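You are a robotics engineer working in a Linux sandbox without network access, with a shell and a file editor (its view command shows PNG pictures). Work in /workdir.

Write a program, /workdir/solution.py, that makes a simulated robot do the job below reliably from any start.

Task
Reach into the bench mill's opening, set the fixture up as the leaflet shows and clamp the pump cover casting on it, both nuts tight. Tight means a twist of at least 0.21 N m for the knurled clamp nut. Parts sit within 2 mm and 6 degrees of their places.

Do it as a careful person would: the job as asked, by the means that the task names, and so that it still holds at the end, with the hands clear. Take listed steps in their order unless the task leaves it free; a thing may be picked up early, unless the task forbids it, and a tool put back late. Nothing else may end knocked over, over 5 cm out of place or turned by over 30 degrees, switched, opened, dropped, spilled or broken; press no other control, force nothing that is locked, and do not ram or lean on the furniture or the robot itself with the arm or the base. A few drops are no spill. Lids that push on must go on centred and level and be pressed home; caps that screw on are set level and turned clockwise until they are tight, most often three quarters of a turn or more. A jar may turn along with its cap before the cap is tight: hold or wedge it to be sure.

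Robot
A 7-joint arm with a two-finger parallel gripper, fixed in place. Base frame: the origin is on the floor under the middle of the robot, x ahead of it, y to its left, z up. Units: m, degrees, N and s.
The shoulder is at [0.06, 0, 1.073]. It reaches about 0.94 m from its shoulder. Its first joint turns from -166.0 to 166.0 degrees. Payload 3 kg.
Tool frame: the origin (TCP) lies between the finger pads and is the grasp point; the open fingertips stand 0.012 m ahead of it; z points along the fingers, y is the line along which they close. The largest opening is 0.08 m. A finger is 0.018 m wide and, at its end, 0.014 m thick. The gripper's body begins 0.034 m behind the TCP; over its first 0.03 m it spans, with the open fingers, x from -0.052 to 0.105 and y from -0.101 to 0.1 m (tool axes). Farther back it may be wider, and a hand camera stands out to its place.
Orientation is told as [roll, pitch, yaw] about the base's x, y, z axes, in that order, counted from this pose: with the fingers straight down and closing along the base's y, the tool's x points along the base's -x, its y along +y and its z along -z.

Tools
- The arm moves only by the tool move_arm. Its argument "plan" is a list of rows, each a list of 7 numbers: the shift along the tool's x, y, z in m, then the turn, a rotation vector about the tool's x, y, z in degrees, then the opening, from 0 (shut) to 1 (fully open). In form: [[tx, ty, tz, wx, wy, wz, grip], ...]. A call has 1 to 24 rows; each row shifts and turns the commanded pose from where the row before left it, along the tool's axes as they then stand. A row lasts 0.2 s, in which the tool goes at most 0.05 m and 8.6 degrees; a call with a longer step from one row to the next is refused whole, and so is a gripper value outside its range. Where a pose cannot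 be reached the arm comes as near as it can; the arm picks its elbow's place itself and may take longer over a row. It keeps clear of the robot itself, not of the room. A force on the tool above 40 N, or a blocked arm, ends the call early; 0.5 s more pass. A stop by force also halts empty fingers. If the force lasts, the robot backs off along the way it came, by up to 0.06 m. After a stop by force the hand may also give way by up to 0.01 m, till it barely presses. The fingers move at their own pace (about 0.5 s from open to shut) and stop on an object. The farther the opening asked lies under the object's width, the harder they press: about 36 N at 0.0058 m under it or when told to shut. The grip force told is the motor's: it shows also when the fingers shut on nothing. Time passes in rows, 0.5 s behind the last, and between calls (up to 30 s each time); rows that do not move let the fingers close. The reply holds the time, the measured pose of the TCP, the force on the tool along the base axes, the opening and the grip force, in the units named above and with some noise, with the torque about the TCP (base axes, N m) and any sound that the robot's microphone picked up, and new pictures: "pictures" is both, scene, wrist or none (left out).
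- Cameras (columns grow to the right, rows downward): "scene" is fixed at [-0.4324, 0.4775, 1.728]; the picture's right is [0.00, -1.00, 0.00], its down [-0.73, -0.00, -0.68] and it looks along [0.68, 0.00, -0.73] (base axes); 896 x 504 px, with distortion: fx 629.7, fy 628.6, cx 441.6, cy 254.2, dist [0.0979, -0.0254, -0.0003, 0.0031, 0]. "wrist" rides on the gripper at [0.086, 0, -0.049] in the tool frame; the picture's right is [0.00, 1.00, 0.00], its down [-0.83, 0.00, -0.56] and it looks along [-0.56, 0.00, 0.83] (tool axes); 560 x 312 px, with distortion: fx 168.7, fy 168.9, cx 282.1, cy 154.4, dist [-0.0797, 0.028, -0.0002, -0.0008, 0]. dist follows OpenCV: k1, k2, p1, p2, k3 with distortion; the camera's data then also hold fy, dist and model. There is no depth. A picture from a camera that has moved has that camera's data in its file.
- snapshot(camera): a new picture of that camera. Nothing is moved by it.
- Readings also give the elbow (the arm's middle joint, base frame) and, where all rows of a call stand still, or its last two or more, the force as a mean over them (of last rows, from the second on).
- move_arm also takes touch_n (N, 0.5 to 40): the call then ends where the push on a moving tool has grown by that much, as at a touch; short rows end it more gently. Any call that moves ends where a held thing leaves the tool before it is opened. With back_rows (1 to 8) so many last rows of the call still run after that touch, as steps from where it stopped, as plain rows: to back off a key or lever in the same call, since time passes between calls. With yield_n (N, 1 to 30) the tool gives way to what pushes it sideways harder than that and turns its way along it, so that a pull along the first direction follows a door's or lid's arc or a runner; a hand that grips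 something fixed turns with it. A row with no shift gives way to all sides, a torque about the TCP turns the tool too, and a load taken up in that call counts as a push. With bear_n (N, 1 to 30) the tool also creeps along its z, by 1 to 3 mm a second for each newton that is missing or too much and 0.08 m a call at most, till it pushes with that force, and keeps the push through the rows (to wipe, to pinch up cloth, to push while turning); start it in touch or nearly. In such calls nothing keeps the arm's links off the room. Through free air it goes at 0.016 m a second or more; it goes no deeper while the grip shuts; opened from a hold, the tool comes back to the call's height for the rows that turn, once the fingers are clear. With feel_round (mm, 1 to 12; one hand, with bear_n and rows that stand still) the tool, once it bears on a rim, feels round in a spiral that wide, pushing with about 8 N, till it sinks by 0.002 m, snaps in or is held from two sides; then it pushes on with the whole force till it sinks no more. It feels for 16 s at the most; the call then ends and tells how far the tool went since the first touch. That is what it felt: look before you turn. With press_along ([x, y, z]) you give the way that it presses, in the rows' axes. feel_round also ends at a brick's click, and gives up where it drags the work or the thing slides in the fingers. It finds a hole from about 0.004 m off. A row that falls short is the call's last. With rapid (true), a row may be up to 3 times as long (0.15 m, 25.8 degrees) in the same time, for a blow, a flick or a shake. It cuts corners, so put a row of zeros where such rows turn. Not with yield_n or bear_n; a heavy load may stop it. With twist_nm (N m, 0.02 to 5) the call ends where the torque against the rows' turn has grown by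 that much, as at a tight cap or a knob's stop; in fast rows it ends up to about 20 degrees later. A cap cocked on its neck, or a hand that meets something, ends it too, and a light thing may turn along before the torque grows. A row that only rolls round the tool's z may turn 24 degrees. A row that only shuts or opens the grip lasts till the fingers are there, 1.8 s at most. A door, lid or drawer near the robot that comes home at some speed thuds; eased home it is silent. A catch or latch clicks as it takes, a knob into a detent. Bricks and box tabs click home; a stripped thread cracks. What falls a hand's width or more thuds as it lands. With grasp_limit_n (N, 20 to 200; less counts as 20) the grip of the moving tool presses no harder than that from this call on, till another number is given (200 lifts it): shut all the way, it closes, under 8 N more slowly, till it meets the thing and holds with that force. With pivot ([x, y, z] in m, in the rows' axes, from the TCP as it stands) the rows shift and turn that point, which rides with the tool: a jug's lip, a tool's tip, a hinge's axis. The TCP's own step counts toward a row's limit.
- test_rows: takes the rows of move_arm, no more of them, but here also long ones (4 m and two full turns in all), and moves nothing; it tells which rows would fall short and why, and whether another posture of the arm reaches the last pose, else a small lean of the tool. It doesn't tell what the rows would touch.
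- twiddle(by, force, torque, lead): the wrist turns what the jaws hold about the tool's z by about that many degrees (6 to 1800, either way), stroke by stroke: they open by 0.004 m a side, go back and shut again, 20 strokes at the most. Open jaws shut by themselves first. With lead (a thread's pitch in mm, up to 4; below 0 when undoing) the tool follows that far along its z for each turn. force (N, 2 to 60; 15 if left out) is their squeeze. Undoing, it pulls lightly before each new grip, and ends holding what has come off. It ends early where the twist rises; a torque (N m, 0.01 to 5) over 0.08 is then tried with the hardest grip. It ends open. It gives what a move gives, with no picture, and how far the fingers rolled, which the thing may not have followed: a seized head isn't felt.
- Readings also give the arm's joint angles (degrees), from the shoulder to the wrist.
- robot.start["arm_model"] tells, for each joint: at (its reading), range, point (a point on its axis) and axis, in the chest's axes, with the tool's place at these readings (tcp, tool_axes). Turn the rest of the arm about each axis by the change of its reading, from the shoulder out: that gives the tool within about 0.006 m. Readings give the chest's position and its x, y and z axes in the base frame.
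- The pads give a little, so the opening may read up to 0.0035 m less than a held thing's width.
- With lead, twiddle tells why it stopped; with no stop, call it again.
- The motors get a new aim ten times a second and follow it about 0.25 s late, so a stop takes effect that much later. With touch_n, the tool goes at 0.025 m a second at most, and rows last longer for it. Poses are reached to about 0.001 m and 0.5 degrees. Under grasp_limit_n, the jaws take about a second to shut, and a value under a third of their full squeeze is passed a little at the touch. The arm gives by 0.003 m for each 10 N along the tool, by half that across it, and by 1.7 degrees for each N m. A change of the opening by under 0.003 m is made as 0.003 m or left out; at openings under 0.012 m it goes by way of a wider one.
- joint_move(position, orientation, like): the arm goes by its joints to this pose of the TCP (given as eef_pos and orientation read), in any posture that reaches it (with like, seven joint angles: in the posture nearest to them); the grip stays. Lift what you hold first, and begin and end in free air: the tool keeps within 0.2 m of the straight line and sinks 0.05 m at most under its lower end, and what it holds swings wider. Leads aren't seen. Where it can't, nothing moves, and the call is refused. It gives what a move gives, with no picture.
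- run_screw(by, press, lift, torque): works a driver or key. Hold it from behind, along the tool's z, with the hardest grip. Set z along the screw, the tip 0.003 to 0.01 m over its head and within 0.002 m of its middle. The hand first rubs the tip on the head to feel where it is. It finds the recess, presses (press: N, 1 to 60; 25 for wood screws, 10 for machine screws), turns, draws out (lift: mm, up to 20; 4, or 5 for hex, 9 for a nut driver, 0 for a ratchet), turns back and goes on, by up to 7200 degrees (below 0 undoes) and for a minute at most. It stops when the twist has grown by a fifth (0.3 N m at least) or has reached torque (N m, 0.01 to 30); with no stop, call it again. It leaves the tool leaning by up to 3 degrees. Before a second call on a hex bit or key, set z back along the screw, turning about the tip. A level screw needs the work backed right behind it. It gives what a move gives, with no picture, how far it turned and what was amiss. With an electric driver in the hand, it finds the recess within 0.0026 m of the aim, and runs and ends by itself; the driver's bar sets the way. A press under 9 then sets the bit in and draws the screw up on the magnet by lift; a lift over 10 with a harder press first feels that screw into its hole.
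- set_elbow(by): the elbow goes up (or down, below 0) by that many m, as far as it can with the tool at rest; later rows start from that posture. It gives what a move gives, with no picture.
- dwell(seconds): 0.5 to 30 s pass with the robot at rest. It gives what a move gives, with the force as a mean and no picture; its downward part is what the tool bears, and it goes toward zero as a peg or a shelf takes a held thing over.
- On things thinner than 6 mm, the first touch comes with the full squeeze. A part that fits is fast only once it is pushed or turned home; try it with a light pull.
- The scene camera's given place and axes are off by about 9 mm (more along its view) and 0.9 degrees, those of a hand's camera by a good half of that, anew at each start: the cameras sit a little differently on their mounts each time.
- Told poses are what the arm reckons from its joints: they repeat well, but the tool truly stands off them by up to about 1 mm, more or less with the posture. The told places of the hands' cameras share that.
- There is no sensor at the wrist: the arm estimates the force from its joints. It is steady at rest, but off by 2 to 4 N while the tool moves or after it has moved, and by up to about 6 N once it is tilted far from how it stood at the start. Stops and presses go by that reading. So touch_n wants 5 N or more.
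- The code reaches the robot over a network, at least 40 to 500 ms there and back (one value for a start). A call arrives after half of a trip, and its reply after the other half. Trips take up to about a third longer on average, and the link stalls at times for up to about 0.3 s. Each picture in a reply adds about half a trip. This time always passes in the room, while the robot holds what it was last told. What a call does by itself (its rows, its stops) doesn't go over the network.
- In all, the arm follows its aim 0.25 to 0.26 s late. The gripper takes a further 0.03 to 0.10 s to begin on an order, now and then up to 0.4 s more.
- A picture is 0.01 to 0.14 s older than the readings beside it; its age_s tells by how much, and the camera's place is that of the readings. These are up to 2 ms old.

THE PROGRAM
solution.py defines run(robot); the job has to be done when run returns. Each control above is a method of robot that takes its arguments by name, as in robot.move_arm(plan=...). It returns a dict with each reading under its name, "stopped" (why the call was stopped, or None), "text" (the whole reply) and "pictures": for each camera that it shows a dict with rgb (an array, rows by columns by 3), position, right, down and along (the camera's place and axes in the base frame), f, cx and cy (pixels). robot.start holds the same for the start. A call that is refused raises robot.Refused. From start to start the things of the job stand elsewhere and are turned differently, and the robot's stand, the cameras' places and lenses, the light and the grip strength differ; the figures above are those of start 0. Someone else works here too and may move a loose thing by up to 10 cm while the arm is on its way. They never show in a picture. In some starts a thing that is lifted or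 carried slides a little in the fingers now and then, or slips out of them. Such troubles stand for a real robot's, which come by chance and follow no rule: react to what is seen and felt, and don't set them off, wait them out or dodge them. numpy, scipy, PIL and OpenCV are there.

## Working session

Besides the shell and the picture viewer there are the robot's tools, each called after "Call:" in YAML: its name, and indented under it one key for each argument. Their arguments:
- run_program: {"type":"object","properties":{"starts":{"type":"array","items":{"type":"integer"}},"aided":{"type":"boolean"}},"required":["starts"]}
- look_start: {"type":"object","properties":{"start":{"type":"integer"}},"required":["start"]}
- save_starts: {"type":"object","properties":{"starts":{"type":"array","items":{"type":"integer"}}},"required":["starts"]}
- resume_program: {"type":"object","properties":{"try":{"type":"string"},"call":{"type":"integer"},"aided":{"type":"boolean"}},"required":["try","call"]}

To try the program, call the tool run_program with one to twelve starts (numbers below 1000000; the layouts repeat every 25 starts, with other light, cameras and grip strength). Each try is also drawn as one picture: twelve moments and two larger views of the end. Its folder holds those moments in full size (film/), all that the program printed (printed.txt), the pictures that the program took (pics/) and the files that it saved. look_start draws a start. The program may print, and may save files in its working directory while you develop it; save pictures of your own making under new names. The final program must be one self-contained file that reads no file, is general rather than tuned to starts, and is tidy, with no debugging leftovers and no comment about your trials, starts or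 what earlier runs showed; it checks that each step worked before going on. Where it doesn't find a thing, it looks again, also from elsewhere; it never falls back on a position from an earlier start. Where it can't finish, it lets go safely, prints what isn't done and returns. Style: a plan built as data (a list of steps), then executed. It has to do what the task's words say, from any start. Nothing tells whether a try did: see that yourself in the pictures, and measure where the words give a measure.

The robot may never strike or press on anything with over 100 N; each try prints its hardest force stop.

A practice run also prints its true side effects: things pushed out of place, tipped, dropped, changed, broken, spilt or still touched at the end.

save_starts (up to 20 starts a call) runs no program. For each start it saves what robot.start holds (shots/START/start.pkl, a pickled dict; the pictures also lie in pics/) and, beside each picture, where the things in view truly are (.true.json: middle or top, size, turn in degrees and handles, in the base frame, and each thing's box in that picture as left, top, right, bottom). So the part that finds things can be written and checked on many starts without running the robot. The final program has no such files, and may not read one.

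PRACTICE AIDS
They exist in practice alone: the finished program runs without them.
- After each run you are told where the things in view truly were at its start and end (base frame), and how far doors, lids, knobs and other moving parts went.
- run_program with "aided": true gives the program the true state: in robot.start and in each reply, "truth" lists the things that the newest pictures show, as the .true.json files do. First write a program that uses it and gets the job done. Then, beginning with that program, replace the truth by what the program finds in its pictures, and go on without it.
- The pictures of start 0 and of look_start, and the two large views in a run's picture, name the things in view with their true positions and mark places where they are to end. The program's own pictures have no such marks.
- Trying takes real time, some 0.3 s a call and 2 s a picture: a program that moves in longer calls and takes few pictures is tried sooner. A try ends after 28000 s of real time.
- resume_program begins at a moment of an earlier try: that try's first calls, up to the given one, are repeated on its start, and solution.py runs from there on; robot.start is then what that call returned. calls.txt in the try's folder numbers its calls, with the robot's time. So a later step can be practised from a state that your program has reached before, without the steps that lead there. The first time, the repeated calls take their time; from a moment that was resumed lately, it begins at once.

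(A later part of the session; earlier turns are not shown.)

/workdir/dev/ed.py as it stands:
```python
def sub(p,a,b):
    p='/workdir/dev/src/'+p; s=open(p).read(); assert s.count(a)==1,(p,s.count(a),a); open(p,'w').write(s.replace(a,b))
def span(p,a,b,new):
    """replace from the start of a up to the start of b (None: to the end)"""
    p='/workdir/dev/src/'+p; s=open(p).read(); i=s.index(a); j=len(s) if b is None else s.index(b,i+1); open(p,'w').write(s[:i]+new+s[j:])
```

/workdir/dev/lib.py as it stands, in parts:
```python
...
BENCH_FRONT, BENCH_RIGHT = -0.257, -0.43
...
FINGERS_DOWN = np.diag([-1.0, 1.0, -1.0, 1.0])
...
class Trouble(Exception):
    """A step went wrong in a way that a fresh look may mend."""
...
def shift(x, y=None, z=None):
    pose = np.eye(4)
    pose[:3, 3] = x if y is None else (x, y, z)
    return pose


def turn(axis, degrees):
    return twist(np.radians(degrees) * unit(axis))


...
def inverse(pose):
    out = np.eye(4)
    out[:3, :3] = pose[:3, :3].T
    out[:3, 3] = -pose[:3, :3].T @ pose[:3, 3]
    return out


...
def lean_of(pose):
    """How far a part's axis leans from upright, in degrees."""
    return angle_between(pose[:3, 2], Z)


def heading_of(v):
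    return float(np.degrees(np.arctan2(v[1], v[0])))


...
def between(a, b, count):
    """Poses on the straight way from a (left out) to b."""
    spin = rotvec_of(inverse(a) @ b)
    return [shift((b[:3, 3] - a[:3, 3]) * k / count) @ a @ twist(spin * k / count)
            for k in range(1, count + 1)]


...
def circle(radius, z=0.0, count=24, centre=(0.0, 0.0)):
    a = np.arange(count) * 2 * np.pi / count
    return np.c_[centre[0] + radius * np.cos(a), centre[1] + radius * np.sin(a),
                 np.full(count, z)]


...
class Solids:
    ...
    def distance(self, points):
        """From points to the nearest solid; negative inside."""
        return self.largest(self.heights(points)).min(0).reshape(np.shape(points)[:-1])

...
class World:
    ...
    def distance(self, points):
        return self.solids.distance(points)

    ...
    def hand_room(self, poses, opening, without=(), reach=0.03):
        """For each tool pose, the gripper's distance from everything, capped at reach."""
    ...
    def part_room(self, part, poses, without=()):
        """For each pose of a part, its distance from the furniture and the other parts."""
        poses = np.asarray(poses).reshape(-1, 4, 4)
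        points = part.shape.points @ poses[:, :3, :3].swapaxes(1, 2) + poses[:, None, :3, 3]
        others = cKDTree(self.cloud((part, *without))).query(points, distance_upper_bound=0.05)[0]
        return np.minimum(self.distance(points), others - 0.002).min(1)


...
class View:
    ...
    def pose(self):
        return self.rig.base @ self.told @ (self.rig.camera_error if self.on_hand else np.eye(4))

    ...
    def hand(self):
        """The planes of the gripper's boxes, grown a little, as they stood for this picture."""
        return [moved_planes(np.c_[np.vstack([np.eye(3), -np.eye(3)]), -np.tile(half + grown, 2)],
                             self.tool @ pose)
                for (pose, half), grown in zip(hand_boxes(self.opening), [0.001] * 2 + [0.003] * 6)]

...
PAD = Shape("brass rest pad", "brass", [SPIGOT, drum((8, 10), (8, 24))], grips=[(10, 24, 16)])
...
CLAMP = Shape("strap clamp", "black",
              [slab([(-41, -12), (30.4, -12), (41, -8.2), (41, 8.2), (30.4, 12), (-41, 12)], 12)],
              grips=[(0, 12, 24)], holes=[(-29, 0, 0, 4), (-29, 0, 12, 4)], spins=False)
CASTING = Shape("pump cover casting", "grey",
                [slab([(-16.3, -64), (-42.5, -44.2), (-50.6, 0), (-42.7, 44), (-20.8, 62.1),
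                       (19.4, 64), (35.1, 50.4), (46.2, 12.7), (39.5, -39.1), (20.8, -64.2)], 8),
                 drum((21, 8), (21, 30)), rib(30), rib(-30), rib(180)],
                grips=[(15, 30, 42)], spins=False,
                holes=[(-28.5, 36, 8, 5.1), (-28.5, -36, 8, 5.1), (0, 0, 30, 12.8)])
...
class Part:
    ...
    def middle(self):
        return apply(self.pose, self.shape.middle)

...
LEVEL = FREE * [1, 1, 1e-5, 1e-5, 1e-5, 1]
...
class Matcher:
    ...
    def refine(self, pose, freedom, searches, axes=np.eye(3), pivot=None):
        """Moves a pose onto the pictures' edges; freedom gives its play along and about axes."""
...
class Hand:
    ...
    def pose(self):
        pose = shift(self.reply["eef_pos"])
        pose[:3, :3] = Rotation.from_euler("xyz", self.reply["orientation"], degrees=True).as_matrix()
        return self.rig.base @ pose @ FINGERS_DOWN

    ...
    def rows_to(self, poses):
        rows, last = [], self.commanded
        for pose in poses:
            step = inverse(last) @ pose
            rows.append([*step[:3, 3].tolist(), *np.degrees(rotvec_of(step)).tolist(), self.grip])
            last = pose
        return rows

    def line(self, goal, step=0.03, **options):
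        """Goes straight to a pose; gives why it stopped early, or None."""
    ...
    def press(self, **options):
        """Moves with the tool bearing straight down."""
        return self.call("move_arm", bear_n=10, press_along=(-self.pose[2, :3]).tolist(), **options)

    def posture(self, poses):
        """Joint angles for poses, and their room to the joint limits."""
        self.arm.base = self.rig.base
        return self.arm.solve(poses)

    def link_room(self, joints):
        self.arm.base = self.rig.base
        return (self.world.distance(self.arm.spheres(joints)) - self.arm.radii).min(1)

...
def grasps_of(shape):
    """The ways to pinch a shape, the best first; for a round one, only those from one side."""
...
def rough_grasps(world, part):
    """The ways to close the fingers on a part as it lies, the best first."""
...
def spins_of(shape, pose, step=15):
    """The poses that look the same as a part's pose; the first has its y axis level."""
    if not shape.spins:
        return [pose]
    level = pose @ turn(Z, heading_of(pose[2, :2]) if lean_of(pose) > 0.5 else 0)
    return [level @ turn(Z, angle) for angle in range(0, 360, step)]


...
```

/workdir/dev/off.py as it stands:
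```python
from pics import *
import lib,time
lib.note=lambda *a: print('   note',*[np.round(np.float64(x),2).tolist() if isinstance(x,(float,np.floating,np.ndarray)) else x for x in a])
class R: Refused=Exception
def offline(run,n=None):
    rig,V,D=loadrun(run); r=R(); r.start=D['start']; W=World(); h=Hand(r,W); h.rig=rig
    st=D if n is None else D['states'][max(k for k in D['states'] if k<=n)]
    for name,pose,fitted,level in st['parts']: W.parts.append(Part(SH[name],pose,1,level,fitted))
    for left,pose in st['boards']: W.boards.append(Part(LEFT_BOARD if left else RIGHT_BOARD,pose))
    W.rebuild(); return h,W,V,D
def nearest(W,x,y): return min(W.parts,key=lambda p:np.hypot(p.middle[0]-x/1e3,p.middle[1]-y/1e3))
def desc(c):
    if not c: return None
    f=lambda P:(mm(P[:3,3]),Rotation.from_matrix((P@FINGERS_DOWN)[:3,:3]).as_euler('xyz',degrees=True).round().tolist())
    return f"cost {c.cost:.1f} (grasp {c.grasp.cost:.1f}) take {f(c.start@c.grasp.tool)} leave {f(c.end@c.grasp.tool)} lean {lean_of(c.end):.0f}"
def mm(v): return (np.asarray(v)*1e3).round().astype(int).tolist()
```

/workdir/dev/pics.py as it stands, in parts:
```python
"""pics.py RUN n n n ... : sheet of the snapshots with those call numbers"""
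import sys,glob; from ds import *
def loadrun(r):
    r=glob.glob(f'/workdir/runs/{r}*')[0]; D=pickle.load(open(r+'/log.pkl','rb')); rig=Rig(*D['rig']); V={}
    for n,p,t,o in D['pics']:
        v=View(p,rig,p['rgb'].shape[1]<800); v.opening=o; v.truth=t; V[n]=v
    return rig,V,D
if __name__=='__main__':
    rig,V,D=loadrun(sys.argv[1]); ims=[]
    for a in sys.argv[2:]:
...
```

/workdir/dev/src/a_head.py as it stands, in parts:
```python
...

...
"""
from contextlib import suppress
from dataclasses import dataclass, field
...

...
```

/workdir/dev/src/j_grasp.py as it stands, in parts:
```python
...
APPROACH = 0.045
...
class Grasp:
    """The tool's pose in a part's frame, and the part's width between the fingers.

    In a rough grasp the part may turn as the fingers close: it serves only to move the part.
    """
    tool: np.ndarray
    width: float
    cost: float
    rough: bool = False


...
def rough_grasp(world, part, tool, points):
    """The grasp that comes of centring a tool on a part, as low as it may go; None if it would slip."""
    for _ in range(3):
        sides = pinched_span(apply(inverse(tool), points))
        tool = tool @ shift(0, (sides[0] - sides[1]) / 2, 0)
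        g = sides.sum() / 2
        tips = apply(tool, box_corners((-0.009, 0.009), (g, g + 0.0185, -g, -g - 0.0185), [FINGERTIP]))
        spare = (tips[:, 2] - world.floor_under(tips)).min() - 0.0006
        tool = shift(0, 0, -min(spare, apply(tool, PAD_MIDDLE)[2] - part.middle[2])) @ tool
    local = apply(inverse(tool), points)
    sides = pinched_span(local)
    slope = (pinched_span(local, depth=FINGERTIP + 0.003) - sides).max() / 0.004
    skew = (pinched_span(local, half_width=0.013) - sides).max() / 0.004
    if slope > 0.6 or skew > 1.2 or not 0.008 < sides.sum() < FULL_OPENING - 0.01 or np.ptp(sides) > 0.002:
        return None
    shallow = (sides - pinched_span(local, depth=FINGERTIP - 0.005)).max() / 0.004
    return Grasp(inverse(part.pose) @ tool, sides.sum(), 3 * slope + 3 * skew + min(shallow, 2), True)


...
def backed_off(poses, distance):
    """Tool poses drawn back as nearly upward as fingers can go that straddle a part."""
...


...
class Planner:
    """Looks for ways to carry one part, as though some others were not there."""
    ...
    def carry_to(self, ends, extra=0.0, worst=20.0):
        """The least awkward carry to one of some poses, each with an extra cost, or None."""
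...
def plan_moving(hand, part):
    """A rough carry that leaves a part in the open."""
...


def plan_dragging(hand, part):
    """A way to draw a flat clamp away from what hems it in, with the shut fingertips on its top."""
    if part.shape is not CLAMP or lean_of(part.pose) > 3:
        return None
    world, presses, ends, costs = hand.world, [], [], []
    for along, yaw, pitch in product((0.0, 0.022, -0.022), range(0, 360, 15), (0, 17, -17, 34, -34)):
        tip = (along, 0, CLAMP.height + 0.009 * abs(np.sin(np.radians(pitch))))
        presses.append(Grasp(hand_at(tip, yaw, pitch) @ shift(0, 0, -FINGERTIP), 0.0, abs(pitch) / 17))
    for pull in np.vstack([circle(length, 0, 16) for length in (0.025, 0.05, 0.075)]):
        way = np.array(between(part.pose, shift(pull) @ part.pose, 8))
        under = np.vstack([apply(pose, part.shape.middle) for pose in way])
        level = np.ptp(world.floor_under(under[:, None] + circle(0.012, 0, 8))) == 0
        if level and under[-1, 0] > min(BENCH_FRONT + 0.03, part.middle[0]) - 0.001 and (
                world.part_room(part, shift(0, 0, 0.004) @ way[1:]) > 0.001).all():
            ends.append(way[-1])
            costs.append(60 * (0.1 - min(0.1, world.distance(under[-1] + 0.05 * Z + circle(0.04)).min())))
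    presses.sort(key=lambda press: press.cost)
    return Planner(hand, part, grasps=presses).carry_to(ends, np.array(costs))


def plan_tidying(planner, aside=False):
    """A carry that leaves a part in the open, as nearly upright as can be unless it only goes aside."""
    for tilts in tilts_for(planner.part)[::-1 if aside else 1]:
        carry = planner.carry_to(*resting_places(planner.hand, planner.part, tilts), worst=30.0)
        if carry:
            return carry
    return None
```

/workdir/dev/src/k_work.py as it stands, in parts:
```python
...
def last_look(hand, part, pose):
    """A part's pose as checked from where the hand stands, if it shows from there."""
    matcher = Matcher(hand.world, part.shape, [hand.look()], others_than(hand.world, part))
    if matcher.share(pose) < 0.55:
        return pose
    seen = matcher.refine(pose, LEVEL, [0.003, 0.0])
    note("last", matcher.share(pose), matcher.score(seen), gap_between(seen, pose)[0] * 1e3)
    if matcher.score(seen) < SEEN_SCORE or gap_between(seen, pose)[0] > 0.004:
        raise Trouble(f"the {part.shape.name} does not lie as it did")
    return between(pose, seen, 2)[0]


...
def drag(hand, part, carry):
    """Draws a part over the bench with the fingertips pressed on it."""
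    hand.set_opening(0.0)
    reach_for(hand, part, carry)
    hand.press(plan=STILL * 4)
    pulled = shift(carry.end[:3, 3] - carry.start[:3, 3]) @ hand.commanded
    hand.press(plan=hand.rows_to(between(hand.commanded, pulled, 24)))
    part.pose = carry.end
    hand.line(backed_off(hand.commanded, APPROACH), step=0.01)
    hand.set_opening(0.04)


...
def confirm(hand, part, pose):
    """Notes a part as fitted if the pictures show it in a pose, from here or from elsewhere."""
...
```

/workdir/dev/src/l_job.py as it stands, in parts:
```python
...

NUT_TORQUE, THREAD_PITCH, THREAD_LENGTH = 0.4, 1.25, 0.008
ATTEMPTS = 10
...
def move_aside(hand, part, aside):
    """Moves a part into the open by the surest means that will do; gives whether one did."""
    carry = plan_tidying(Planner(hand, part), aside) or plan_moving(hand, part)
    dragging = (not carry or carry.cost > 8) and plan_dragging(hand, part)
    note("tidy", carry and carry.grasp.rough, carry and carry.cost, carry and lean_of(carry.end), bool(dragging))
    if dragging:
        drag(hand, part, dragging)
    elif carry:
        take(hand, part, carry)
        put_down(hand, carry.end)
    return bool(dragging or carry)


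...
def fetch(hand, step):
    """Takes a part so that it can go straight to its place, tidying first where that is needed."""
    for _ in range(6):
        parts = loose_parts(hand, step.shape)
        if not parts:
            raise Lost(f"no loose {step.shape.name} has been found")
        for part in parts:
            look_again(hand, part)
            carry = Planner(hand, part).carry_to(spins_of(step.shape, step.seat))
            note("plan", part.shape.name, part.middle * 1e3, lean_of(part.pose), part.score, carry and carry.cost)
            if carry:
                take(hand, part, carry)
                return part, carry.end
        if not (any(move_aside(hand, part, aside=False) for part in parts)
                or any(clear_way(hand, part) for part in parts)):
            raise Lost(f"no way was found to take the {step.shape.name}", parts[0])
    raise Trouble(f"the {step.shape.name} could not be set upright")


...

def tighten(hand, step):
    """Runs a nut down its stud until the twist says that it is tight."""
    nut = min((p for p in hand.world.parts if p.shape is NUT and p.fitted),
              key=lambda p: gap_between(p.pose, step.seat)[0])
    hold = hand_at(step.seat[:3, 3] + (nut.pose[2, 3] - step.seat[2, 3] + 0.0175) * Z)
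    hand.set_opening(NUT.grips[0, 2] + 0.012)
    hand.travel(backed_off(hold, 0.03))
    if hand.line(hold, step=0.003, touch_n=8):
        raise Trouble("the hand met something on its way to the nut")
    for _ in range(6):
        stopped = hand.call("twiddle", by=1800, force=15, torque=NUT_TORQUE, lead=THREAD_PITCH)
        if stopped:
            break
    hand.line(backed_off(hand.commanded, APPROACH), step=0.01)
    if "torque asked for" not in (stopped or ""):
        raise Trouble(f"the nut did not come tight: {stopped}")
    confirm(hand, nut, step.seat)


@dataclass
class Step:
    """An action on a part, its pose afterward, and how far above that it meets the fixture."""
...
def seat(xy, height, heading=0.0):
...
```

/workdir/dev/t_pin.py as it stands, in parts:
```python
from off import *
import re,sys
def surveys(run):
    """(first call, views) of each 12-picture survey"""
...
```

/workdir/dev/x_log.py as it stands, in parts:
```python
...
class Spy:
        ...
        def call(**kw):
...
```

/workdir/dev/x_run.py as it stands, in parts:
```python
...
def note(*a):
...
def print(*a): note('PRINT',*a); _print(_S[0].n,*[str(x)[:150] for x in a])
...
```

```bash
cd /workdir/dev; cat > /tmp/e.py <<'E'
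import sys; sys.path.insert(0,'/workdir/dev')
from ed import *
# keep the spin of round parts
sub('k_work.py','''    seen = matcher.refine(pose, LEVEL, [0.003, 0.0])
''','''    seen = matcher.refine(pose, LEVEL, [0.003, 0.0])
    if part.shape.spins:
        seen = seen @ turn(Z, heading_of((inverse(seen) @ pose)[:, 0]))
''')
sub('k_work.py','''    pulled = shift(carry.end[:3, 3] - carry.start[:3, 3]) @ hand.commanded
    hand.press(plan=hand.rows_to(between(hand.commanded, pulled, 24)))
    part.pose = carry.end
''','''    before, pulled = hand.pose, shift(carry.end[:3, 3] - carry.start[:3, 3]) @ hand.commanded
    hand.press(plan=hand.rows_to(between(hand.commanded, pulled, 24)))
    part.pose = shift(*(hand.pose - before)[:2, 3], 0) @ part.pose
''')
sub('j_grasp.py','''    In a rough grasp the part may turn as the fingers close: it serves only to move the part.
    """
    tool: np.ndarray
    width: float
    cost: float
    rough: bool = False
''','''    In a rough grasp the part may turn as the fingers close, the more so the greater the
    doubt: it serves only to move the part.
    """
    tool: np.ndarray
    width: float
    cost: float
    rough: bool = False
    doubt: float = 0.0
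''')
sub('j_grasp.py','''    return Grasp(inverse(part.pose) @ tool, sides.sum(), 3 * slope + 3 * skew + min(shallow, 2), True)''',
'''    doubt = slope + skew
    return Grasp(inverse(part.pose) @ tool, sides.sum(), 3 * doubt + min(shallow, 2), True, doubt)''')
sub('j_grasp.py','''    world, presses, ends, costs = hand.world, [], [], []
''','''    def openness(pose):
        return world.distance(pose[:3, 3] + 0.055 * Z + circle(0.04)).min()

    world, presses, ends = hand.world, [], []
''')
span('j_grasp.py','''        if level and under[-1, 0]''','def plan_tidying','''        safe = under[-1, 0] > min(BENCH_FRONT + 0.03, part.middle[0]) - 0.001
        free = (world.part_room(part, shift(0, 0, 0.004) @ way[1:]) > 0.001).all()
        if level and safe and free and openness(way[-1]) > openness(part.pose) + 0.008:
            ends.append(way[-1])
    presses.sort(key=lambda press: press.cost)
    return Planner(hand, part, grasps=presses).carry_to(ends, np.array([6 - 60 * openness(end) for end in ends]))


''')
sub('l_job.py','(not carry or carry.cost > 8) and','(not carry or carry.grasp.doubt > 0.5) and')
sub('l_job.py','note("tidy", carry and carry.grasp.rough,','note("tidy", carry and carry.grasp.rough, carry and carry.grasp.doubt,')
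span('l_job.py','''    for _ in range(6):
        stopped = hand.call("twiddle"''','@dataclass\nclass Step','''    for _ in range(6):
        stopped = hand.call("twiddle", by=1800, force=15, torque=NUT_TORQUE, lead=THREAD_PITCH)
        if stopped:
            break
    nut.pose = shift(0, 0, max(hand.pose[2, 3] - hold[2, 3], step.seat[2, 3] - nut.pose[2, 3])) @ nut.pose
    hand.line(backed_off(hand.commanded, APPROACH), step=0.01)
    if twist_reached(stopped or "") < TIGHT_ENOUGH:
        raise Trouble(f"the nut did not come tight: {stopped}")
    confirm(hand, nut, step.seat)


''')
sub('l_job.py','''def tighten(hand, step):''','''def twist_reached(stopped):
    """The torque that a reason for the end of twiddling vouches for."""
    told = re.search(r"at about ([\\d.]+) N m", stopped)
    return NUT_TORQUE if "torque asked for" in stopped else float(told[1]) if told else 0.0


def tighten(hand, step):''')
sub('l_job.py','NUT_TORQUE, THREAD_PITCH, THREAD_LENGTH = 0.4, 1.25, 0.008','NUT_TORQUE, TIGHT_ENOUGH = 0.4, 0.3\nTHREAD_PITCH, THREAD_LENGTH = 1.25, 0.008')
sub('a_head.py','from contextlib','import re\nfrom contextlib')
E
python /tmp/e.py; python build.py x_log.py x_run.py; python - <<'E'
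import sys; sys.path.insert(0,'/workdir/dev')
from off import *
for run,n,xy in (('019_start107',360,(-191,35)),('019_start102',380,(-229,-64)),('019_start108',400,(94,-243))):
    h,W,V,D=offline(run,n); ps=[p for p in W.parts if p.shape is CLAMP and not p.fitted]
    for p in ps:
        c=plan_tidying(Planner(h,p)) or plan_moving(h,p); d=plan_dragging(h,p)
        print(run,mm(p.middle),round(lean_of(p.pose)),c and round(c.grasp.doubt,2),desc(c),'\n    drag',d and mm(d.end[:3,3]))
E
```

```text
019_start107 [-191, 36, 736] 0 0.21 cost 8.3 (grasp 4.0) take ([-200, 25, 748], [-11.0, 0.0, 60.0]) leave ([-119, -351, 763], [-11.0, 0.0, 60.0]) lean 0 
    drag [-227, 71, 730]
019_start102 [-236, -370, 742] 43 0.0 cost 7.8 (grasp 2.8) take ([-259, -358, 748], [11.0, 0.0, -30.0]) leave ([37, -377, 749], [1.0, 0.0, -30.0]) lean 33 
    drag None
019_start102 [-229, -43, 736] 0 0.33 cost 9.6 (grasp 4.2) take ([-230, -41, 750], [-11.0, 17.0, 80.0]) leave ([68, -328, 750], [-11.0, 17.0, 80.0]) lean 0 
    drag None
```

Call:
run_program:
  starts: [104,105,109,110,112,113,114,115]
  aided: true

```text
start 104: the program ran to its end; ended at 1209 s after 599 calls; force stops 0; side effects: none; picture: runs/020_start104/film.png
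truly, at the start (base frame, m): brass rest pad middle [0.529, -0.138, 0.742], turned -38.0 degrees; brass rest pad middle [0.298, 0.015, 0.742], turned 84.0 degrees; brass rest pad middle [0.307, -0.087, 0.742], turned -170.0 degrees; locating pin middle [0.474, 0.092, 0.75], turned -26.0 degrees; strap clamp middle [0.408, -0.7, 0.751], turned -155.0 degrees; thick washer middle [0.363, -0.01, 0.755], turned 0.0 degrees; locating pin middle [0.526, 0.057, 0.75], turned 174.0 degrees; heel post middle [0.407, 0.094, 0.75], turned -19.0 degrees; strap clamp middle [0.44, -0.609, 0.751], turned -17.0 degrees; thick washer middle [0.363, -0.07, 0.755], turned 0.0 degrees; pump cover casting middle [0.603, -0.654, 0.745], turned -63.0 degrees; knurled clamp nut middle [0.29, -0.738, 0.739], turned -1.0 degrees; knurled clamp nut middle [0.284, -0.423, 0.739], turned -2.0 degrees
truly, at the end (base frame, m): brass rest pad middle [0.526, -0.411, 0.837], turned -79.0 degrees; brass rest pad middle [0.526, -0.309, 0.837], turned 167.0 degrees; brass rest pad middle [0.481, -0.36, 0.837], turned 29.0 degrees; locating pin middle [0.49, -0.324, 0.845], turned -1.0 degrees; heel post middle [0.526, -0.476, 0.845], turned 91.0 degrees; strap clamp middle [0.408, -0.7, 0.751], turned -155.0 degrees; thick washer middle [0.363, -0.01, 0.755], turned 0.0 degrees; locating pin middle [0.49, -0.396, 0.845], turned 139.0 degrees; heel post middle [0.526, -0.244, 0.845], turned -28.0 degrees; strap clamp middle [0.44, -0.609, 0.751], turned -17.0 degrees; thick washer middle [0.363, -0.07, 0.755], turned 0.0 degrees; pump cover casting middle [0.603, -0.654, 0.745], turned -63.0 degrees; knurled clamp nut middle [0.29, -0.738, 0.739], turned -1.0 degrees; knurled clamp nut middle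 [0.284, -0.423, 0.739], turned -2.0 degrees; parts board middle [0.384, -0.665, 0.737], turned -93.0 degrees; parts board middle [0.448, -0.04, 0.743], turned -90.0 degrees
62 left rest pad: the brass rest pad left the fingers
137 right rest pad: the brass rest pad left the fingers
207 front rest pad: the brass rest pad left the fingers
273 front rest pad: the brass rest pad left the fingers
450 casting: no way was found to take the pump cover casting
487 casting: no way was found to take the pump cover casting
525 casting: no way was found to take the pump cover casting
560 casting: no way was found to take the pump cover casting
596 casting: no way was found to take the pump cover casting
596 Stopped: no way was found to take the pump cover casting. Not done: casting, left strap clamp, right strap clamp, left washer, right washer, left nut

start 105: the program ran to its end; ended at 598 s after 264 calls; force stops 0; side effects: none; picture: runs/020_start105/film.png
truly, at the start (base frame, m): brass rest pad middle [0.463, 0.187, 0.742], turned 84.0 degrees; brass rest pad middle [0.513, 0.441, 0.746], turned -134.0 degrees; brass rest pad middle [0.45, 0.388, 0.742], turned -28.0 degrees; locating pin middle [0.556, 0.512, 0.75], turned -180.0 degrees; heel post middle [0.471, 0.065, 0.75], turned 117.0 degrees; strap clamp middle [0.464, -0.271, 0.751], turned 21.0 degrees; thick washer middle [0.513, 0.39, 0.755], turned 0.0 degrees; locating pin middle [0.645, 0.261, 0.75], turned 127.0 degrees; heel post middle [0.668, 0.504, 0.75], turned -167.0 degrees; strap clamp middle [0.475, 0.001, 0.736], turned -11.0 degrees; thick washer middle [0.513, 0.33, 0.755], turned 0.0 degrees; pump cover casting middle [0.731, -0.282, 0.745], turned 141.0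 degrees; knurled clamp nut middle [0.473, -0.123, 0.739], turned 31.0 degrees
truly, at the end (base frame, m): brass rest pad middle [0.436, 0.182, 0.738], turned 101.0 degrees; brass rest pad middle [0.676, -0.011, 0.837], turned -80.0 degrees; brass rest pad middle [0.676, 0.091, 0.837], turned 47.0 degrees; locating pin middle [0.556, 0.512, 0.75], turned -180.0 degrees; heel post middle [0.471, 0.065, 0.75], turned 117.0 degrees; strap clamp middle [0.464, -0.271, 0.751], turned 21.0 degrees; thick washer middle [0.513, 0.39, 0.755], turned 0.0 degrees; locating pin middle [0.645, 0.261, 0.75], turned 127.0 degrees; heel post middle [0.668, 0.504, 0.75], turned -167.0 degrees; strap clamp middle [0.475, 0.001, 0.736], turned -11.0 degrees; thick washer middle [0.513, 0.33, 0.755], turned 0.0 degrees; pump cover casting middle [0.731, -0.282, 0.745], turned 141.0 degrees; knurled clamp nut middle [0.473, -0.123, 0.739], turned 31.0 degrees; parts board middle [0.53, -0.289, 0.737], turned -91.0 degrees; parts board middle [0.598, 0.36, 0.743], turned -90.0 degrees
67 left rest pad: the brass rest pad left the fingers
161 front rest pad: the hand met something on its way to the brass rest pad
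174 front rest pad: the hand met something on its way to the brass rest pad
187 front rest pad: the hand met something on its way to the brass rest pad
200 front rest pad: the hand met something on its way to the brass rest pad
261 front rest pad: the hand met something on its way to the brass rest pad
261 Stopped: the hand met something on its way to the brass rest pad. Not done: front rest pad, left locating pin, right locating pin, left heel post, rig

start 109: the program ran to its end; ended at 656 s after 405 calls; force stops 0; side effects: none; picture: runs/020_start109/film.png
truly, at the start (base frame, m): brass rest pad middle [0.054, 0.721, 0.742], turned 147.0 degrees; brass rest pad middle [0.361, 0.72, 0.742], turned -26.0 degrees; brass rest pad middle [0.245, 0.399, 0.742], turned 107.0 degrees; locating pin middle [0.171, 0.506, 0.75], turned -164.0 degrees; heel post middle [0.108, 0.512, 0.75], turned -141.0 degrees; strap clamp middle [0.465, 0.178, 0.736], turned 64.0 degrees; thick washer middle [0.087, 0.638, 0.755], turned 45.0 degrees; locating pin middle [0.276, 0.359, 0.75], turned -141.0 degrees; heel post middle [0.284, 0.431, 0.75], turned -69.0 degrees; strap clamp middle [0.687, 0.169, 0.748], turned -36.0 degrees; thick washer middle [0.13, 0.596, 0.755], turned 45.0 degrees; pump cover casting middle [0.714, 0.278, 0.745], turned -45.0 degrees; knurled clamp nut middle [0.544, 0.104, 0.743], turned 135.0 degrees
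truly, at the end (base frame, m): brass rest pad middle [0.486, 0.47, 0.837], turned 93.0 degrees; brass rest pad middle [0.361, 0.72, 0.742], turned -26.0 degrees; brass rest pad middle [0.414, 0.542, 0.837], turned 177.0 degrees; locating pin middle [0.171, 0.506, 0.75], turned -164.0 degrees; heel post middle [0.108, 0.512, 0.75], turned -141.0 degrees; strap clamp middle [0.465, 0.178, 0.736], turned 64.0 degrees; thick washer middle [0.087, 0.638, 0.755], turned 45.0 degrees; locating pin middle [0.276, 0.359, 0.75], turned -141.0 degrees; heel post middle [0.284, 0.431, 0.75], turned -69.0 degrees; strap clamp middle [0.687, 0.169, 0.748], turned -36.0 degrees; thick washer middle [0.13, 0.596, 0.755], turned 45.0 degrees; pump cover casting middle [0.714, 0.278, 0.745], turned -45.0 degrees; knurled clamp nut middle [0.544, 0.104, 0.743], turned 135.0 degrees; knurled clamp nut middle [0.754, 0.368, 0.739], turned 10.0 degrees; parts board middle [0.585, 0.184, 0.737], turned -41.0 degrees; parts board middle [0.168, 0.677, 0.743], turned -45.0 degrees
57 left rest pad: the brass rest pad is no longer where it was
176 front rest pad: no way was found to take the brass rest pad
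215 front rest pad: no way was found to take the brass rest pad
254 front rest pad: no way was found to take the brass rest pad
293 front rest pad: no way was found to take the brass rest pad
401 front rest pad: no way was found to take the brass rest pad
401 Stopped: no way was found to take the brass rest pad. Not done: front rest pad, left locating pin, right locating pin, left heel post, right heel post

start 110: the program ran to its end; ended at 1356 s after 529 calls; force stops 0; side effects: none; picture: runs/020_start110/film.png
truly, at the start (base frame, m): brass rest pad middle [0.309, 0.81, 0.742], turned 110.0 degrees; brass rest pad middle [0.138, 0.587, 0.742], turned 6.0 degrees; brass rest pad middle [0.269, 0.437, 0.742], turned -82.0 degrees; locating pin middle [0.162, 0.722, 0.75], turned -159.0 degrees; heel post middle [0.476, 0.646, 0.75], turned -29.0 degrees; strap clamp middle [0.531, 0.205, 0.736], turned 25.0 degrees; thick washer middle [0.229, 0.568, 0.755], turned 45.0 degrees; locating pin middle [0.398, 0.574, 0.75], turned 169.0 degrees; heel post middle [0.358, 0.38, 0.75], turned 13.0 degrees; strap clamp middle [0.835, 0.081, 0.736], turned -34.0 degrees; thick washer middle [0.271, 0.525, 0.755], turned 45.0 degrees; pump cover casting middle [0.84, 0.261, 0.745], turned 11.0 degrees; knurled clamp nut middle [0.475, 0.252, 0.739], turned -173.0 degrees; knurled clamp nut middle [0.633, 0.155, 0.754], turned -146.0 degrees
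truly, at the end (base frame, m): locating pin middle [0.541, 0.435, 0.845], turned -124.0 degrees; heel post middle [0.673, 0.353, 0.845], turned 115.0 degrees; strap clamp middle [0.53, 0.497, 0.863], turned 135.0 degrees; thick washer middle [0.531, 0.496, 0.871], turned 135.0 degrees; heel post middle [0.509, 0.517, 0.845], turned 106.0 degrees; strap clamp middle [0.653, 0.374, 0.863], turned -45.0 degrees; thick washer middle [0.651, 0.375, 0.871], turned 68.0 degrees; pump cover casting middle [0.585, 0.429, 0.864], turned -45.0 degrees; knurled clamp nut middle [0.53, 0.496, 0.883], turned 97.0 degrees; knurled clamp nut middle [0.652, 0.375, 0.883], turned -65.0 degrees; parts board middle [0.699, 0.121, 0.737], turned -50.0 degrees; parts board middle [0.31, 0.606, 0.743], turned -45.0 degrees
526 The fixture is set up and the casting is clamped.

start 112: the program ran to its end; ended at 1680 s after 985 calls; force stops 0; side effects: none; picture: runs/020_start112/film.png
truly, at the start (base frame, m): brass rest pad middle [0.27, 0.69, 0.747], turned 146.0 degrees; brass rest pad middle [0.028, 0.654, 0.742], turned -64.0 degrees; brass rest pad middle [0.313, 0.307, 0.742], turned 68.0 degrees; locating pin middle [0.073, 0.658, 0.75], turned 60.0 degrees; heel post middle [0.111, 0.633, 0.75], turned 93.0 degrees; strap clamp middle [0.562, 0.023, 0.751], turned -165.0 degrees; thick washer middle [0.122, 0.532, 0.755], turned 45.0 degrees; locating pin middle [0.31, 0.545, 0.75], turned -171.0 degrees; heel post middle [0.298, 0.598, 0.755], turned -156.0 degrees; strap clamp middle [0.666, -0.031, 0.736], turned -141.0 degrees; thick washer middle [0.165, 0.49, 0.755], turned 45.0 degrees; pump cover casting middle [0.71, 0.195, 0.745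], turned -148.0 degrees; knurled clamp nut middle [0.409, 0.153, 0.739], turned -61.0 degrees; knurled clamp nut middle [0.68, 0.064, 0.754], turned 160.0 degrees; parts board middle [0.589, 0.063, 0.737], turned -46.0 degrees
truly, at the end (base frame, m): brass rest pad middle [0.453, 0.368, 0.837], turned 94.0 degrees; brass rest pad middle [0.521, 0.364, 0.837], turned -4.0 degrees; brass rest pad middle [0.449, 0.436, 0.837], turned 141.0 degrees; locating pin middle [0.434, 0.4, 0.845], turned 38.0 degrees; heel post middle [0.403, 0.482, 0.845], turned 172.0 degrees; strap clamp middle [0.562, 0.023, 0.751], turned -165.0 degrees; thick washer middle [0.122, 0.532, 0.755], turned 45.0 degrees; locating pin middle [0.485, 0.349, 0.845], turned 157.0 degrees; heel post middle [0.277, 0.602, 0.754], turned -108.0 degrees; strap clamp middle [0.666, -0.031, 0.736], turned -141.0 degrees; thick washer middle [0.165, 0.49, 0.755], turned 45.0 degrees; pump cover casting middle [0.71, 0.195, 0.745], turned -148.0 degrees; knurled clamp nut middle [0.409, 0.153, 0.739], turned -61.0 degrees; knurled clamp nut middle [0.68, 0.064, 0.754], turned 160.0 degrees; parts board middle [0.589, 0.063, 0.737], turned -46.0 degrees; parts board middle [0.203, 0.571, 0.743], turned -45.0 degrees
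183 stock: missing ['heel post']
329 right heel post: no loose heel post has been found
505 stock: missing ['heel post']
505 right heel post: no loose heel post has been found
682 stock: missing ['heel post']
682 right heel post: no loose heel post has been found
838 stock: missing ['heel post']
838 right heel post: no loose heel post has been found
982 stock: missing ['heel post']
982 right heel post: no loose heel post has been found
982 Stopped: no loose heel post has been found. Not done: right heel post, casting, left strap clamp, right strap clamp, left washer, right washer, left n

start 113: the program ran to its end; ended at 819 s after 484 calls; force stops 0; side effects: none; picture: runs/020_start113/film.png
truly, at the start (base frame, m): brass rest pad middle [0.708, 0.344, 0.742], turned -139.0 degrees; brass rest pad middle [0.482, 0.045, 0.742], turned -12.0 degrees; brass rest pad middle [0.468, 0.0, 0.742], turned 128.0 degrees; locating pin middle [0.659, 0.334, 0.75], turned -39.0 degrees; heel post middle [0.457, 0.101, 0.75], turned 142.0 degrees; strap clamp middle [0.797, -0.386, 0.736], turned 176.0 degrees; thick washer middle [0.513, 0.24, 0.755], turned 0.0 degrees; locating pin middle [0.486, -0.087, 0.75], turned -134.0 degrees; heel post middle [0.452, -0.128, 0.75], turned -1.0 degrees; strap clamp middle [0.651, -0.359, 0.736], turned -149.0 degrees; thick washer middle [0.513, 0.18, 0.755], turned 0.0 degrees; pump cover casting middle [0.758, -0.515, 0.745], turned 159.0 degrees; knurled clamp nut middle [0.473, -0.265, 0.739], turned -95.0 degrees; knurled clamp nut middle [0.446, -0.401, 0.742], turned 114.0 degrees
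truly, at the end (base frame, m): locating pin middle [0.641, -0.074, 0.846], turned -22.0 degrees; heel post middle [0.676, 0.006, 0.845], turned -124.0 degrees; strap clamp middle [0.797, -0.386, 0.736], turned 176.0 degrees; thick washer middle [0.513, 0.24, 0.755], turned 0.0 degrees; locating pin middle [0.64, -0.146, 0.846], turned -67.0 degrees; heel post middle [0.676, -0.226, 0.845], turned 91.0 degrees; strap clamp middle [0.677, -0.022, 0.863], turned 90.0 degrees; thick washer middle [0.513, 0.18, 0.755], turned 0.0 degrees; pump cover casting middle [0.668, -0.11, 0.864], turned -90.0 degrees; knurled clamp nut middle [0.473, -0.265, 0.739], turned -95.0 degrees; knurled clamp nut middle [0.446, -0.401, 0.742], turned 114.0 degrees; parts board middle [0.542, -0.425, 0.737], turned -79.0 degrees; parts board middle [0.598, 0.21, 0.743], turned -90.0 degrees
260 left strap clamp: the strap clamp is no longer where it was
330 right strap clamp: no way was found to take the strap clamp
369 right strap clamp: no way was found to take the strap clamp
408 right strap clamp: no way was found to take the strap clamp
444 right strap clamp: no way was found to take the strap clamp
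481 right strap clamp: no way was found to take the strap clamp
481 Stopped: no way was found to take the strap clamp. Not done: right strap clamp, left washer, right washer, left nut on its stud, right nut on its stud

start 114: the program ran to its end; ended at 1138 s after 412 calls; force stops 0; side effects: none; picture: runs/020_start114/film.png
truly, at the start (base frame, m): brass rest pad middle [0.673, 0.012, 0.742], turned 2.0 degrees; brass rest pad middle [0.544, -0.1, 0.742], turned -88.0 degrees; brass rest pad middle [0.594, -0.042, 0.742], turned 60.0 degrees; locating pin middle [0.843, -0.09, 0.75], turned -157.0 degrees; heel post middle [0.513, -0.126, 0.75], turned 152.0 degrees; strap clamp middle [0.158, -0.696, 0.744], turned -100.0 degrees; thick washer middle [0.66, -0.081, 0.755], turned -46.0 degrees; locating pin middle [0.739, -0.02, 0.75], turned -154.0 degrees; heel post middle [0.423, -0.243, 0.75], turned -138.0 degrees; strap clamp middle [0.243, -0.594, 0.751], turned -140.0 degrees; thick washer middle [0.617, -0.123, 0.755], turned -46.0 degrees; pump cover casting middle [0.339, -0.708, 0.745], turned 108.0 degrees; knurled clamp nut middle [0.105, -0.646, 0.739], turned -79.0 degrees; knurled clamp nut middle [0.195, -0.47, 0.739], turned 140.0 degrees
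truly, at the end (base frame, m): heel post middle [0.425, -0.532, 0.845], turned -106.0 degrees; strap clamp middle [0.445, -0.512, 0.863], turned -135.0 degrees; heel post middle [0.589, -0.368, 0.845], turned -51.0 degrees; strap clamp middle [0.569, -0.388, 0.863], turned 45.0 degrees; pump cover casting middle [0.5, -0.443, 0.864], turned -135.0 degrees; knurled clamp nut middle [0.446, -0.511, 0.883], turned 38.0 degrees; knurled clamp nut middle [0.567, -0.389, 0.883], turned 55.0 degrees; parts board middle [0.205, -0.581, 0.737], turned -140.0 degrees; parts board middle [0.698, -0.163, 0.743], turned -136.0 degrees
409 The fixture is set up and the casting is clamped.

start 115: the program ran to its end; ended at 1246 s after 457 calls; force stops 0; side effects: none; picture: runs/020_start115/film.png
truly, at the start (base frame, m): brass rest pad middle [0.158, 0.455, 0.742], turned -53.0 degrees; brass rest pad middle [0.079, 0.468, 0.742], turned -131.0 degrees; brass rest pad middle [0.216, 0.391, 0.742], turned -48.0 degrees; locating pin middle [-0.004, 0.665, 0.75], turned -146.0 degrees; heel post middle [0.272, 0.73, 0.739], turned -45.0 degrees; strap clamp middle [0.469, 0.148, 0.749], turned 150.0 degrees; thick washer middle [0.087, 0.568, 0.755], turned 45.0 degrees; locating pin middle [0.281, 0.323, 0.75], turned -7.0 degrees; heel post middle [0.183, 0.366, 0.75], turned 175.0 degrees; strap clamp middle [0.589, 0.172, 0.751], turned 133.0 degrees; thick washer middle [0.129, 0.525, 0.755], turned 45.0 degrees; pump cover casting middle [0.703, 0.274, 0.745], turned -131.0 degrees; knurled clamp nut middle [0.601, 0.026, 0.739], turned -78.0 degrees; knurled clamp nut middle [0.365, 0.181, 0.739], turned 20.0 degrees; parts board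 middle [0.562, 0.121, 0.737], turned -48.0 degrees
truly, at the end (base frame, m): locating pin middle [0.399, 0.436, 0.845], turned -118.0 degrees; heel post middle [0.532, 0.353, 0.845], turned 12.0 degrees; strap clamp middle [0.511, 0.375, 0.863], turned -45.0 degrees; thick washer middle [0.389, 0.497, 0.871], turned 138.0 degrees; locating pin middle [0.45, 0.385, 0.845], turned 65.0 degrees; heel post middle [0.368, 0.518, 0.845], turned -120.0 degrees; strap clamp middle [0.388, 0.498, 0.863], turned 135.0 degrees; thick washer middle [0.51, 0.375, 0.871], turned 69.0 degrees; pump cover casting middle [0.443, 0.429, 0.864], turned -45.0 degrees; knurled clamp nut middle [0.511, 0.375, 0.883], turned 163.0 degrees; knurled clamp nut middle [0.389, 0.496, 0.883], turned -50.0 degrees; parts board middle [0.562, 0.121, 0.737], turned -48.0 degrees; parts board middle [0.168, 0.607, 0.743], turned -45.0 degrees
454 The fixture is set up and the casting is clamped.
```

```bash
cd /workdir/dev
for s in 104 109 113; do grep "# plan\|# tidy\|# stock" ../runs/020_start$s/calls.log | tail -5 | cut -c1-250; done; python - <<'E'
import sys; sys.path.insert(0,'/workdir/dev')
from off import *
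for run,n,sh in (('020_start104',440,CASTING),('020_start109',170,PAD),('020_start113',325,CLAMP)):
    h,W,V,D=offline(run,n); h.arm.base=h.rig.base
    for p in [p for p in W.parts if p.shape is sh and not p.fitted]:
        print(run,'shoulder',mm(h.arm.shoulder),mm(p.middle),'yaw',round(heading_of(p.pose[:,0])),'dist',mm(np.linalg.norm((p.middle-h.arm.shoulder)[:2])),'boards',[(mm(b.pose[:2,3]),round(heading_of(b.pose[:,0]))) for b in W.boards])
E
```

```text
   # plan pump cover casting [77.87, -293.66, 745.0] 0.0 0.73 None
   # tidy None None None None False
   # stock casting[78, -294]/0/0.65 clamp[-86, -249]/0/0.61 clamp[-118, -340]/0/0.61 nut[-243, -64]/0/0.81 nut[-237, -378]/0/0.67 washer[-163, 350]/0/0.71 washer[-163, 290]/0/0.66
   # plan pump cover casting [78.09, -293.43, 745.0] 0.0 0.73 None
   # tidy None None None None False
   # plan brass rest pad [88.55, 214.14, 742.0] 0.0 0.7 None
   # tidy None None None None False
   # stock clamp[-69, -407]/17/0.67 clamp[-221, -243]/0/0.57 nut[-217, -352]/64/0.58 nut[119, -313]/0/0.69 post[-237, 246]/0/0.61 post[-171, 64]/0/0.53 pad[88, 214]/0/0.72 washer[-164, 350]/0/0.65 washer[-164, 291]/0/0.62 pin[-198, 197]/0/0.64 pin[-2
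   # plan brass rest pad [88.29, 214.19, 742.0] 0.0 0.73 None
   # tidy None None None None False
   # plan strap clamp [123.06, -275.66, 736.0] 0.0 0.71 None
   # tidy None None None None False
   # stock clamp[123, -275]/0/0.64 nut[-229, -291]/22/0.75 nut[-202, -156]/0/0.82 washer[-164, 350]/0/0.75 washer[-164, 291]/0/0.63
   # plan strap clamp [123.0, -275.71, 736.0] 0.0 0.71 None
   # tidy None None None None False
020_start104 shoulder [-466, 360, 1073] [79, -294, 745] yaw 27 dist 851 boards [([-77, 320], 0), ([-142, -305], -3)]
020_start109 shoulder [-634, -84, 1073] [88, 215, 742] yaw -4 dist 781 boards [([-78, 321], 0), ([-131, -323], 4)]
020_start113 shoulder [-617, 107, 1073] [123, -275, 736] yaw -4 dist 833 boards [([-79, 321], 0), ([-133, -315], 11)]
```

```bash
cd /workdir/dev; cat > t_why.py <<'E'
from off import *
import collections
def why(h,poses,opening,without):
    W=h.world; poses=np.array(poses); out=[]
    ok=(poses[:,2,2]<-0.35)&(np.abs(poses[:,2,1])<0.5)
    below=W.hand_room(poses,opening,without,0.003)
    beside=np.min([W.hand_room(backed_off(poses,g),opening,without,0.008) for g in (0.004,0.02,APPROACH)],axis=0)
    j,l=h.posture(poses); j2,l2=h.posture(backed_off(poses,APPROACH)); lk=np.minimum(h.link_room(j),h.link_room(j2))
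    return ok,below,beside,l,l2,lk,j
def eul(P): return Rotation.from_matrix((P@FINGERS_DOWN)[:3,:3]).as_euler('xyz',degrees=True).round().astype(int).tolist()
def report(h,p,grasps,starts,top=8):
    P=np.array([s@g.tool for g in grasps for s in starts]); w=grasps[0].width+0.007
    ok,below,beside,l,l2,lk,j=why(h,P,w,(p,))
    free=ok&(below>0.0003)&(beside>0.001); reach=(l>2)&(l2>2)
    print(len(P),'ok',ok.sum(),'free',free.sum(),'reach',(ok&reach).sum(),'both',(free&reach).sum(),'links',(free&reach&(lk>0.003)).sum())
    sc=np.minimum.reduce([np.minimum(below,beside)*1e3+1,np.minimum(l,l2)/2,lk*1e3])-100*~ok
    for k in np.argsort(-sc)[:top]: print('  ',mm(P[k,:3,3]),eul(P[k]),'below %.1f beside %.1f lim %.0f %.0f link %.0f'%(below[k]*1e3,beside[k]*1e3,l[k],l2[k],lk[k]*1e3),j[k].round().astype(int).tolist())
if __name__=='__main__':
  for run,n,sh in (('020_start104',440,CASTING),('020_start109',170,PAD),('020_start113',325,CLAMP)):
    h,W,V,D=offline(run,n)
    for p in [p for p in W.parts if p.shape is sh and not p.fitted]:
        G=grasps_of(sh); print(run,len(G)); report(h,p,G[:3000:1 if len(G)<600 else 2],spins_of(sh,p.pose),5)
        G=rough_grasps(W,p); print(' rough',len(G)); report(h,p,G,[p.pose],5)
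  print(h.arm.low,h.arm.high)
E
python t_why.py; python pics.py 020_start104 440 445 >/dev/null
```

```text
bash:  6490 Killed                     python t_why.py
```

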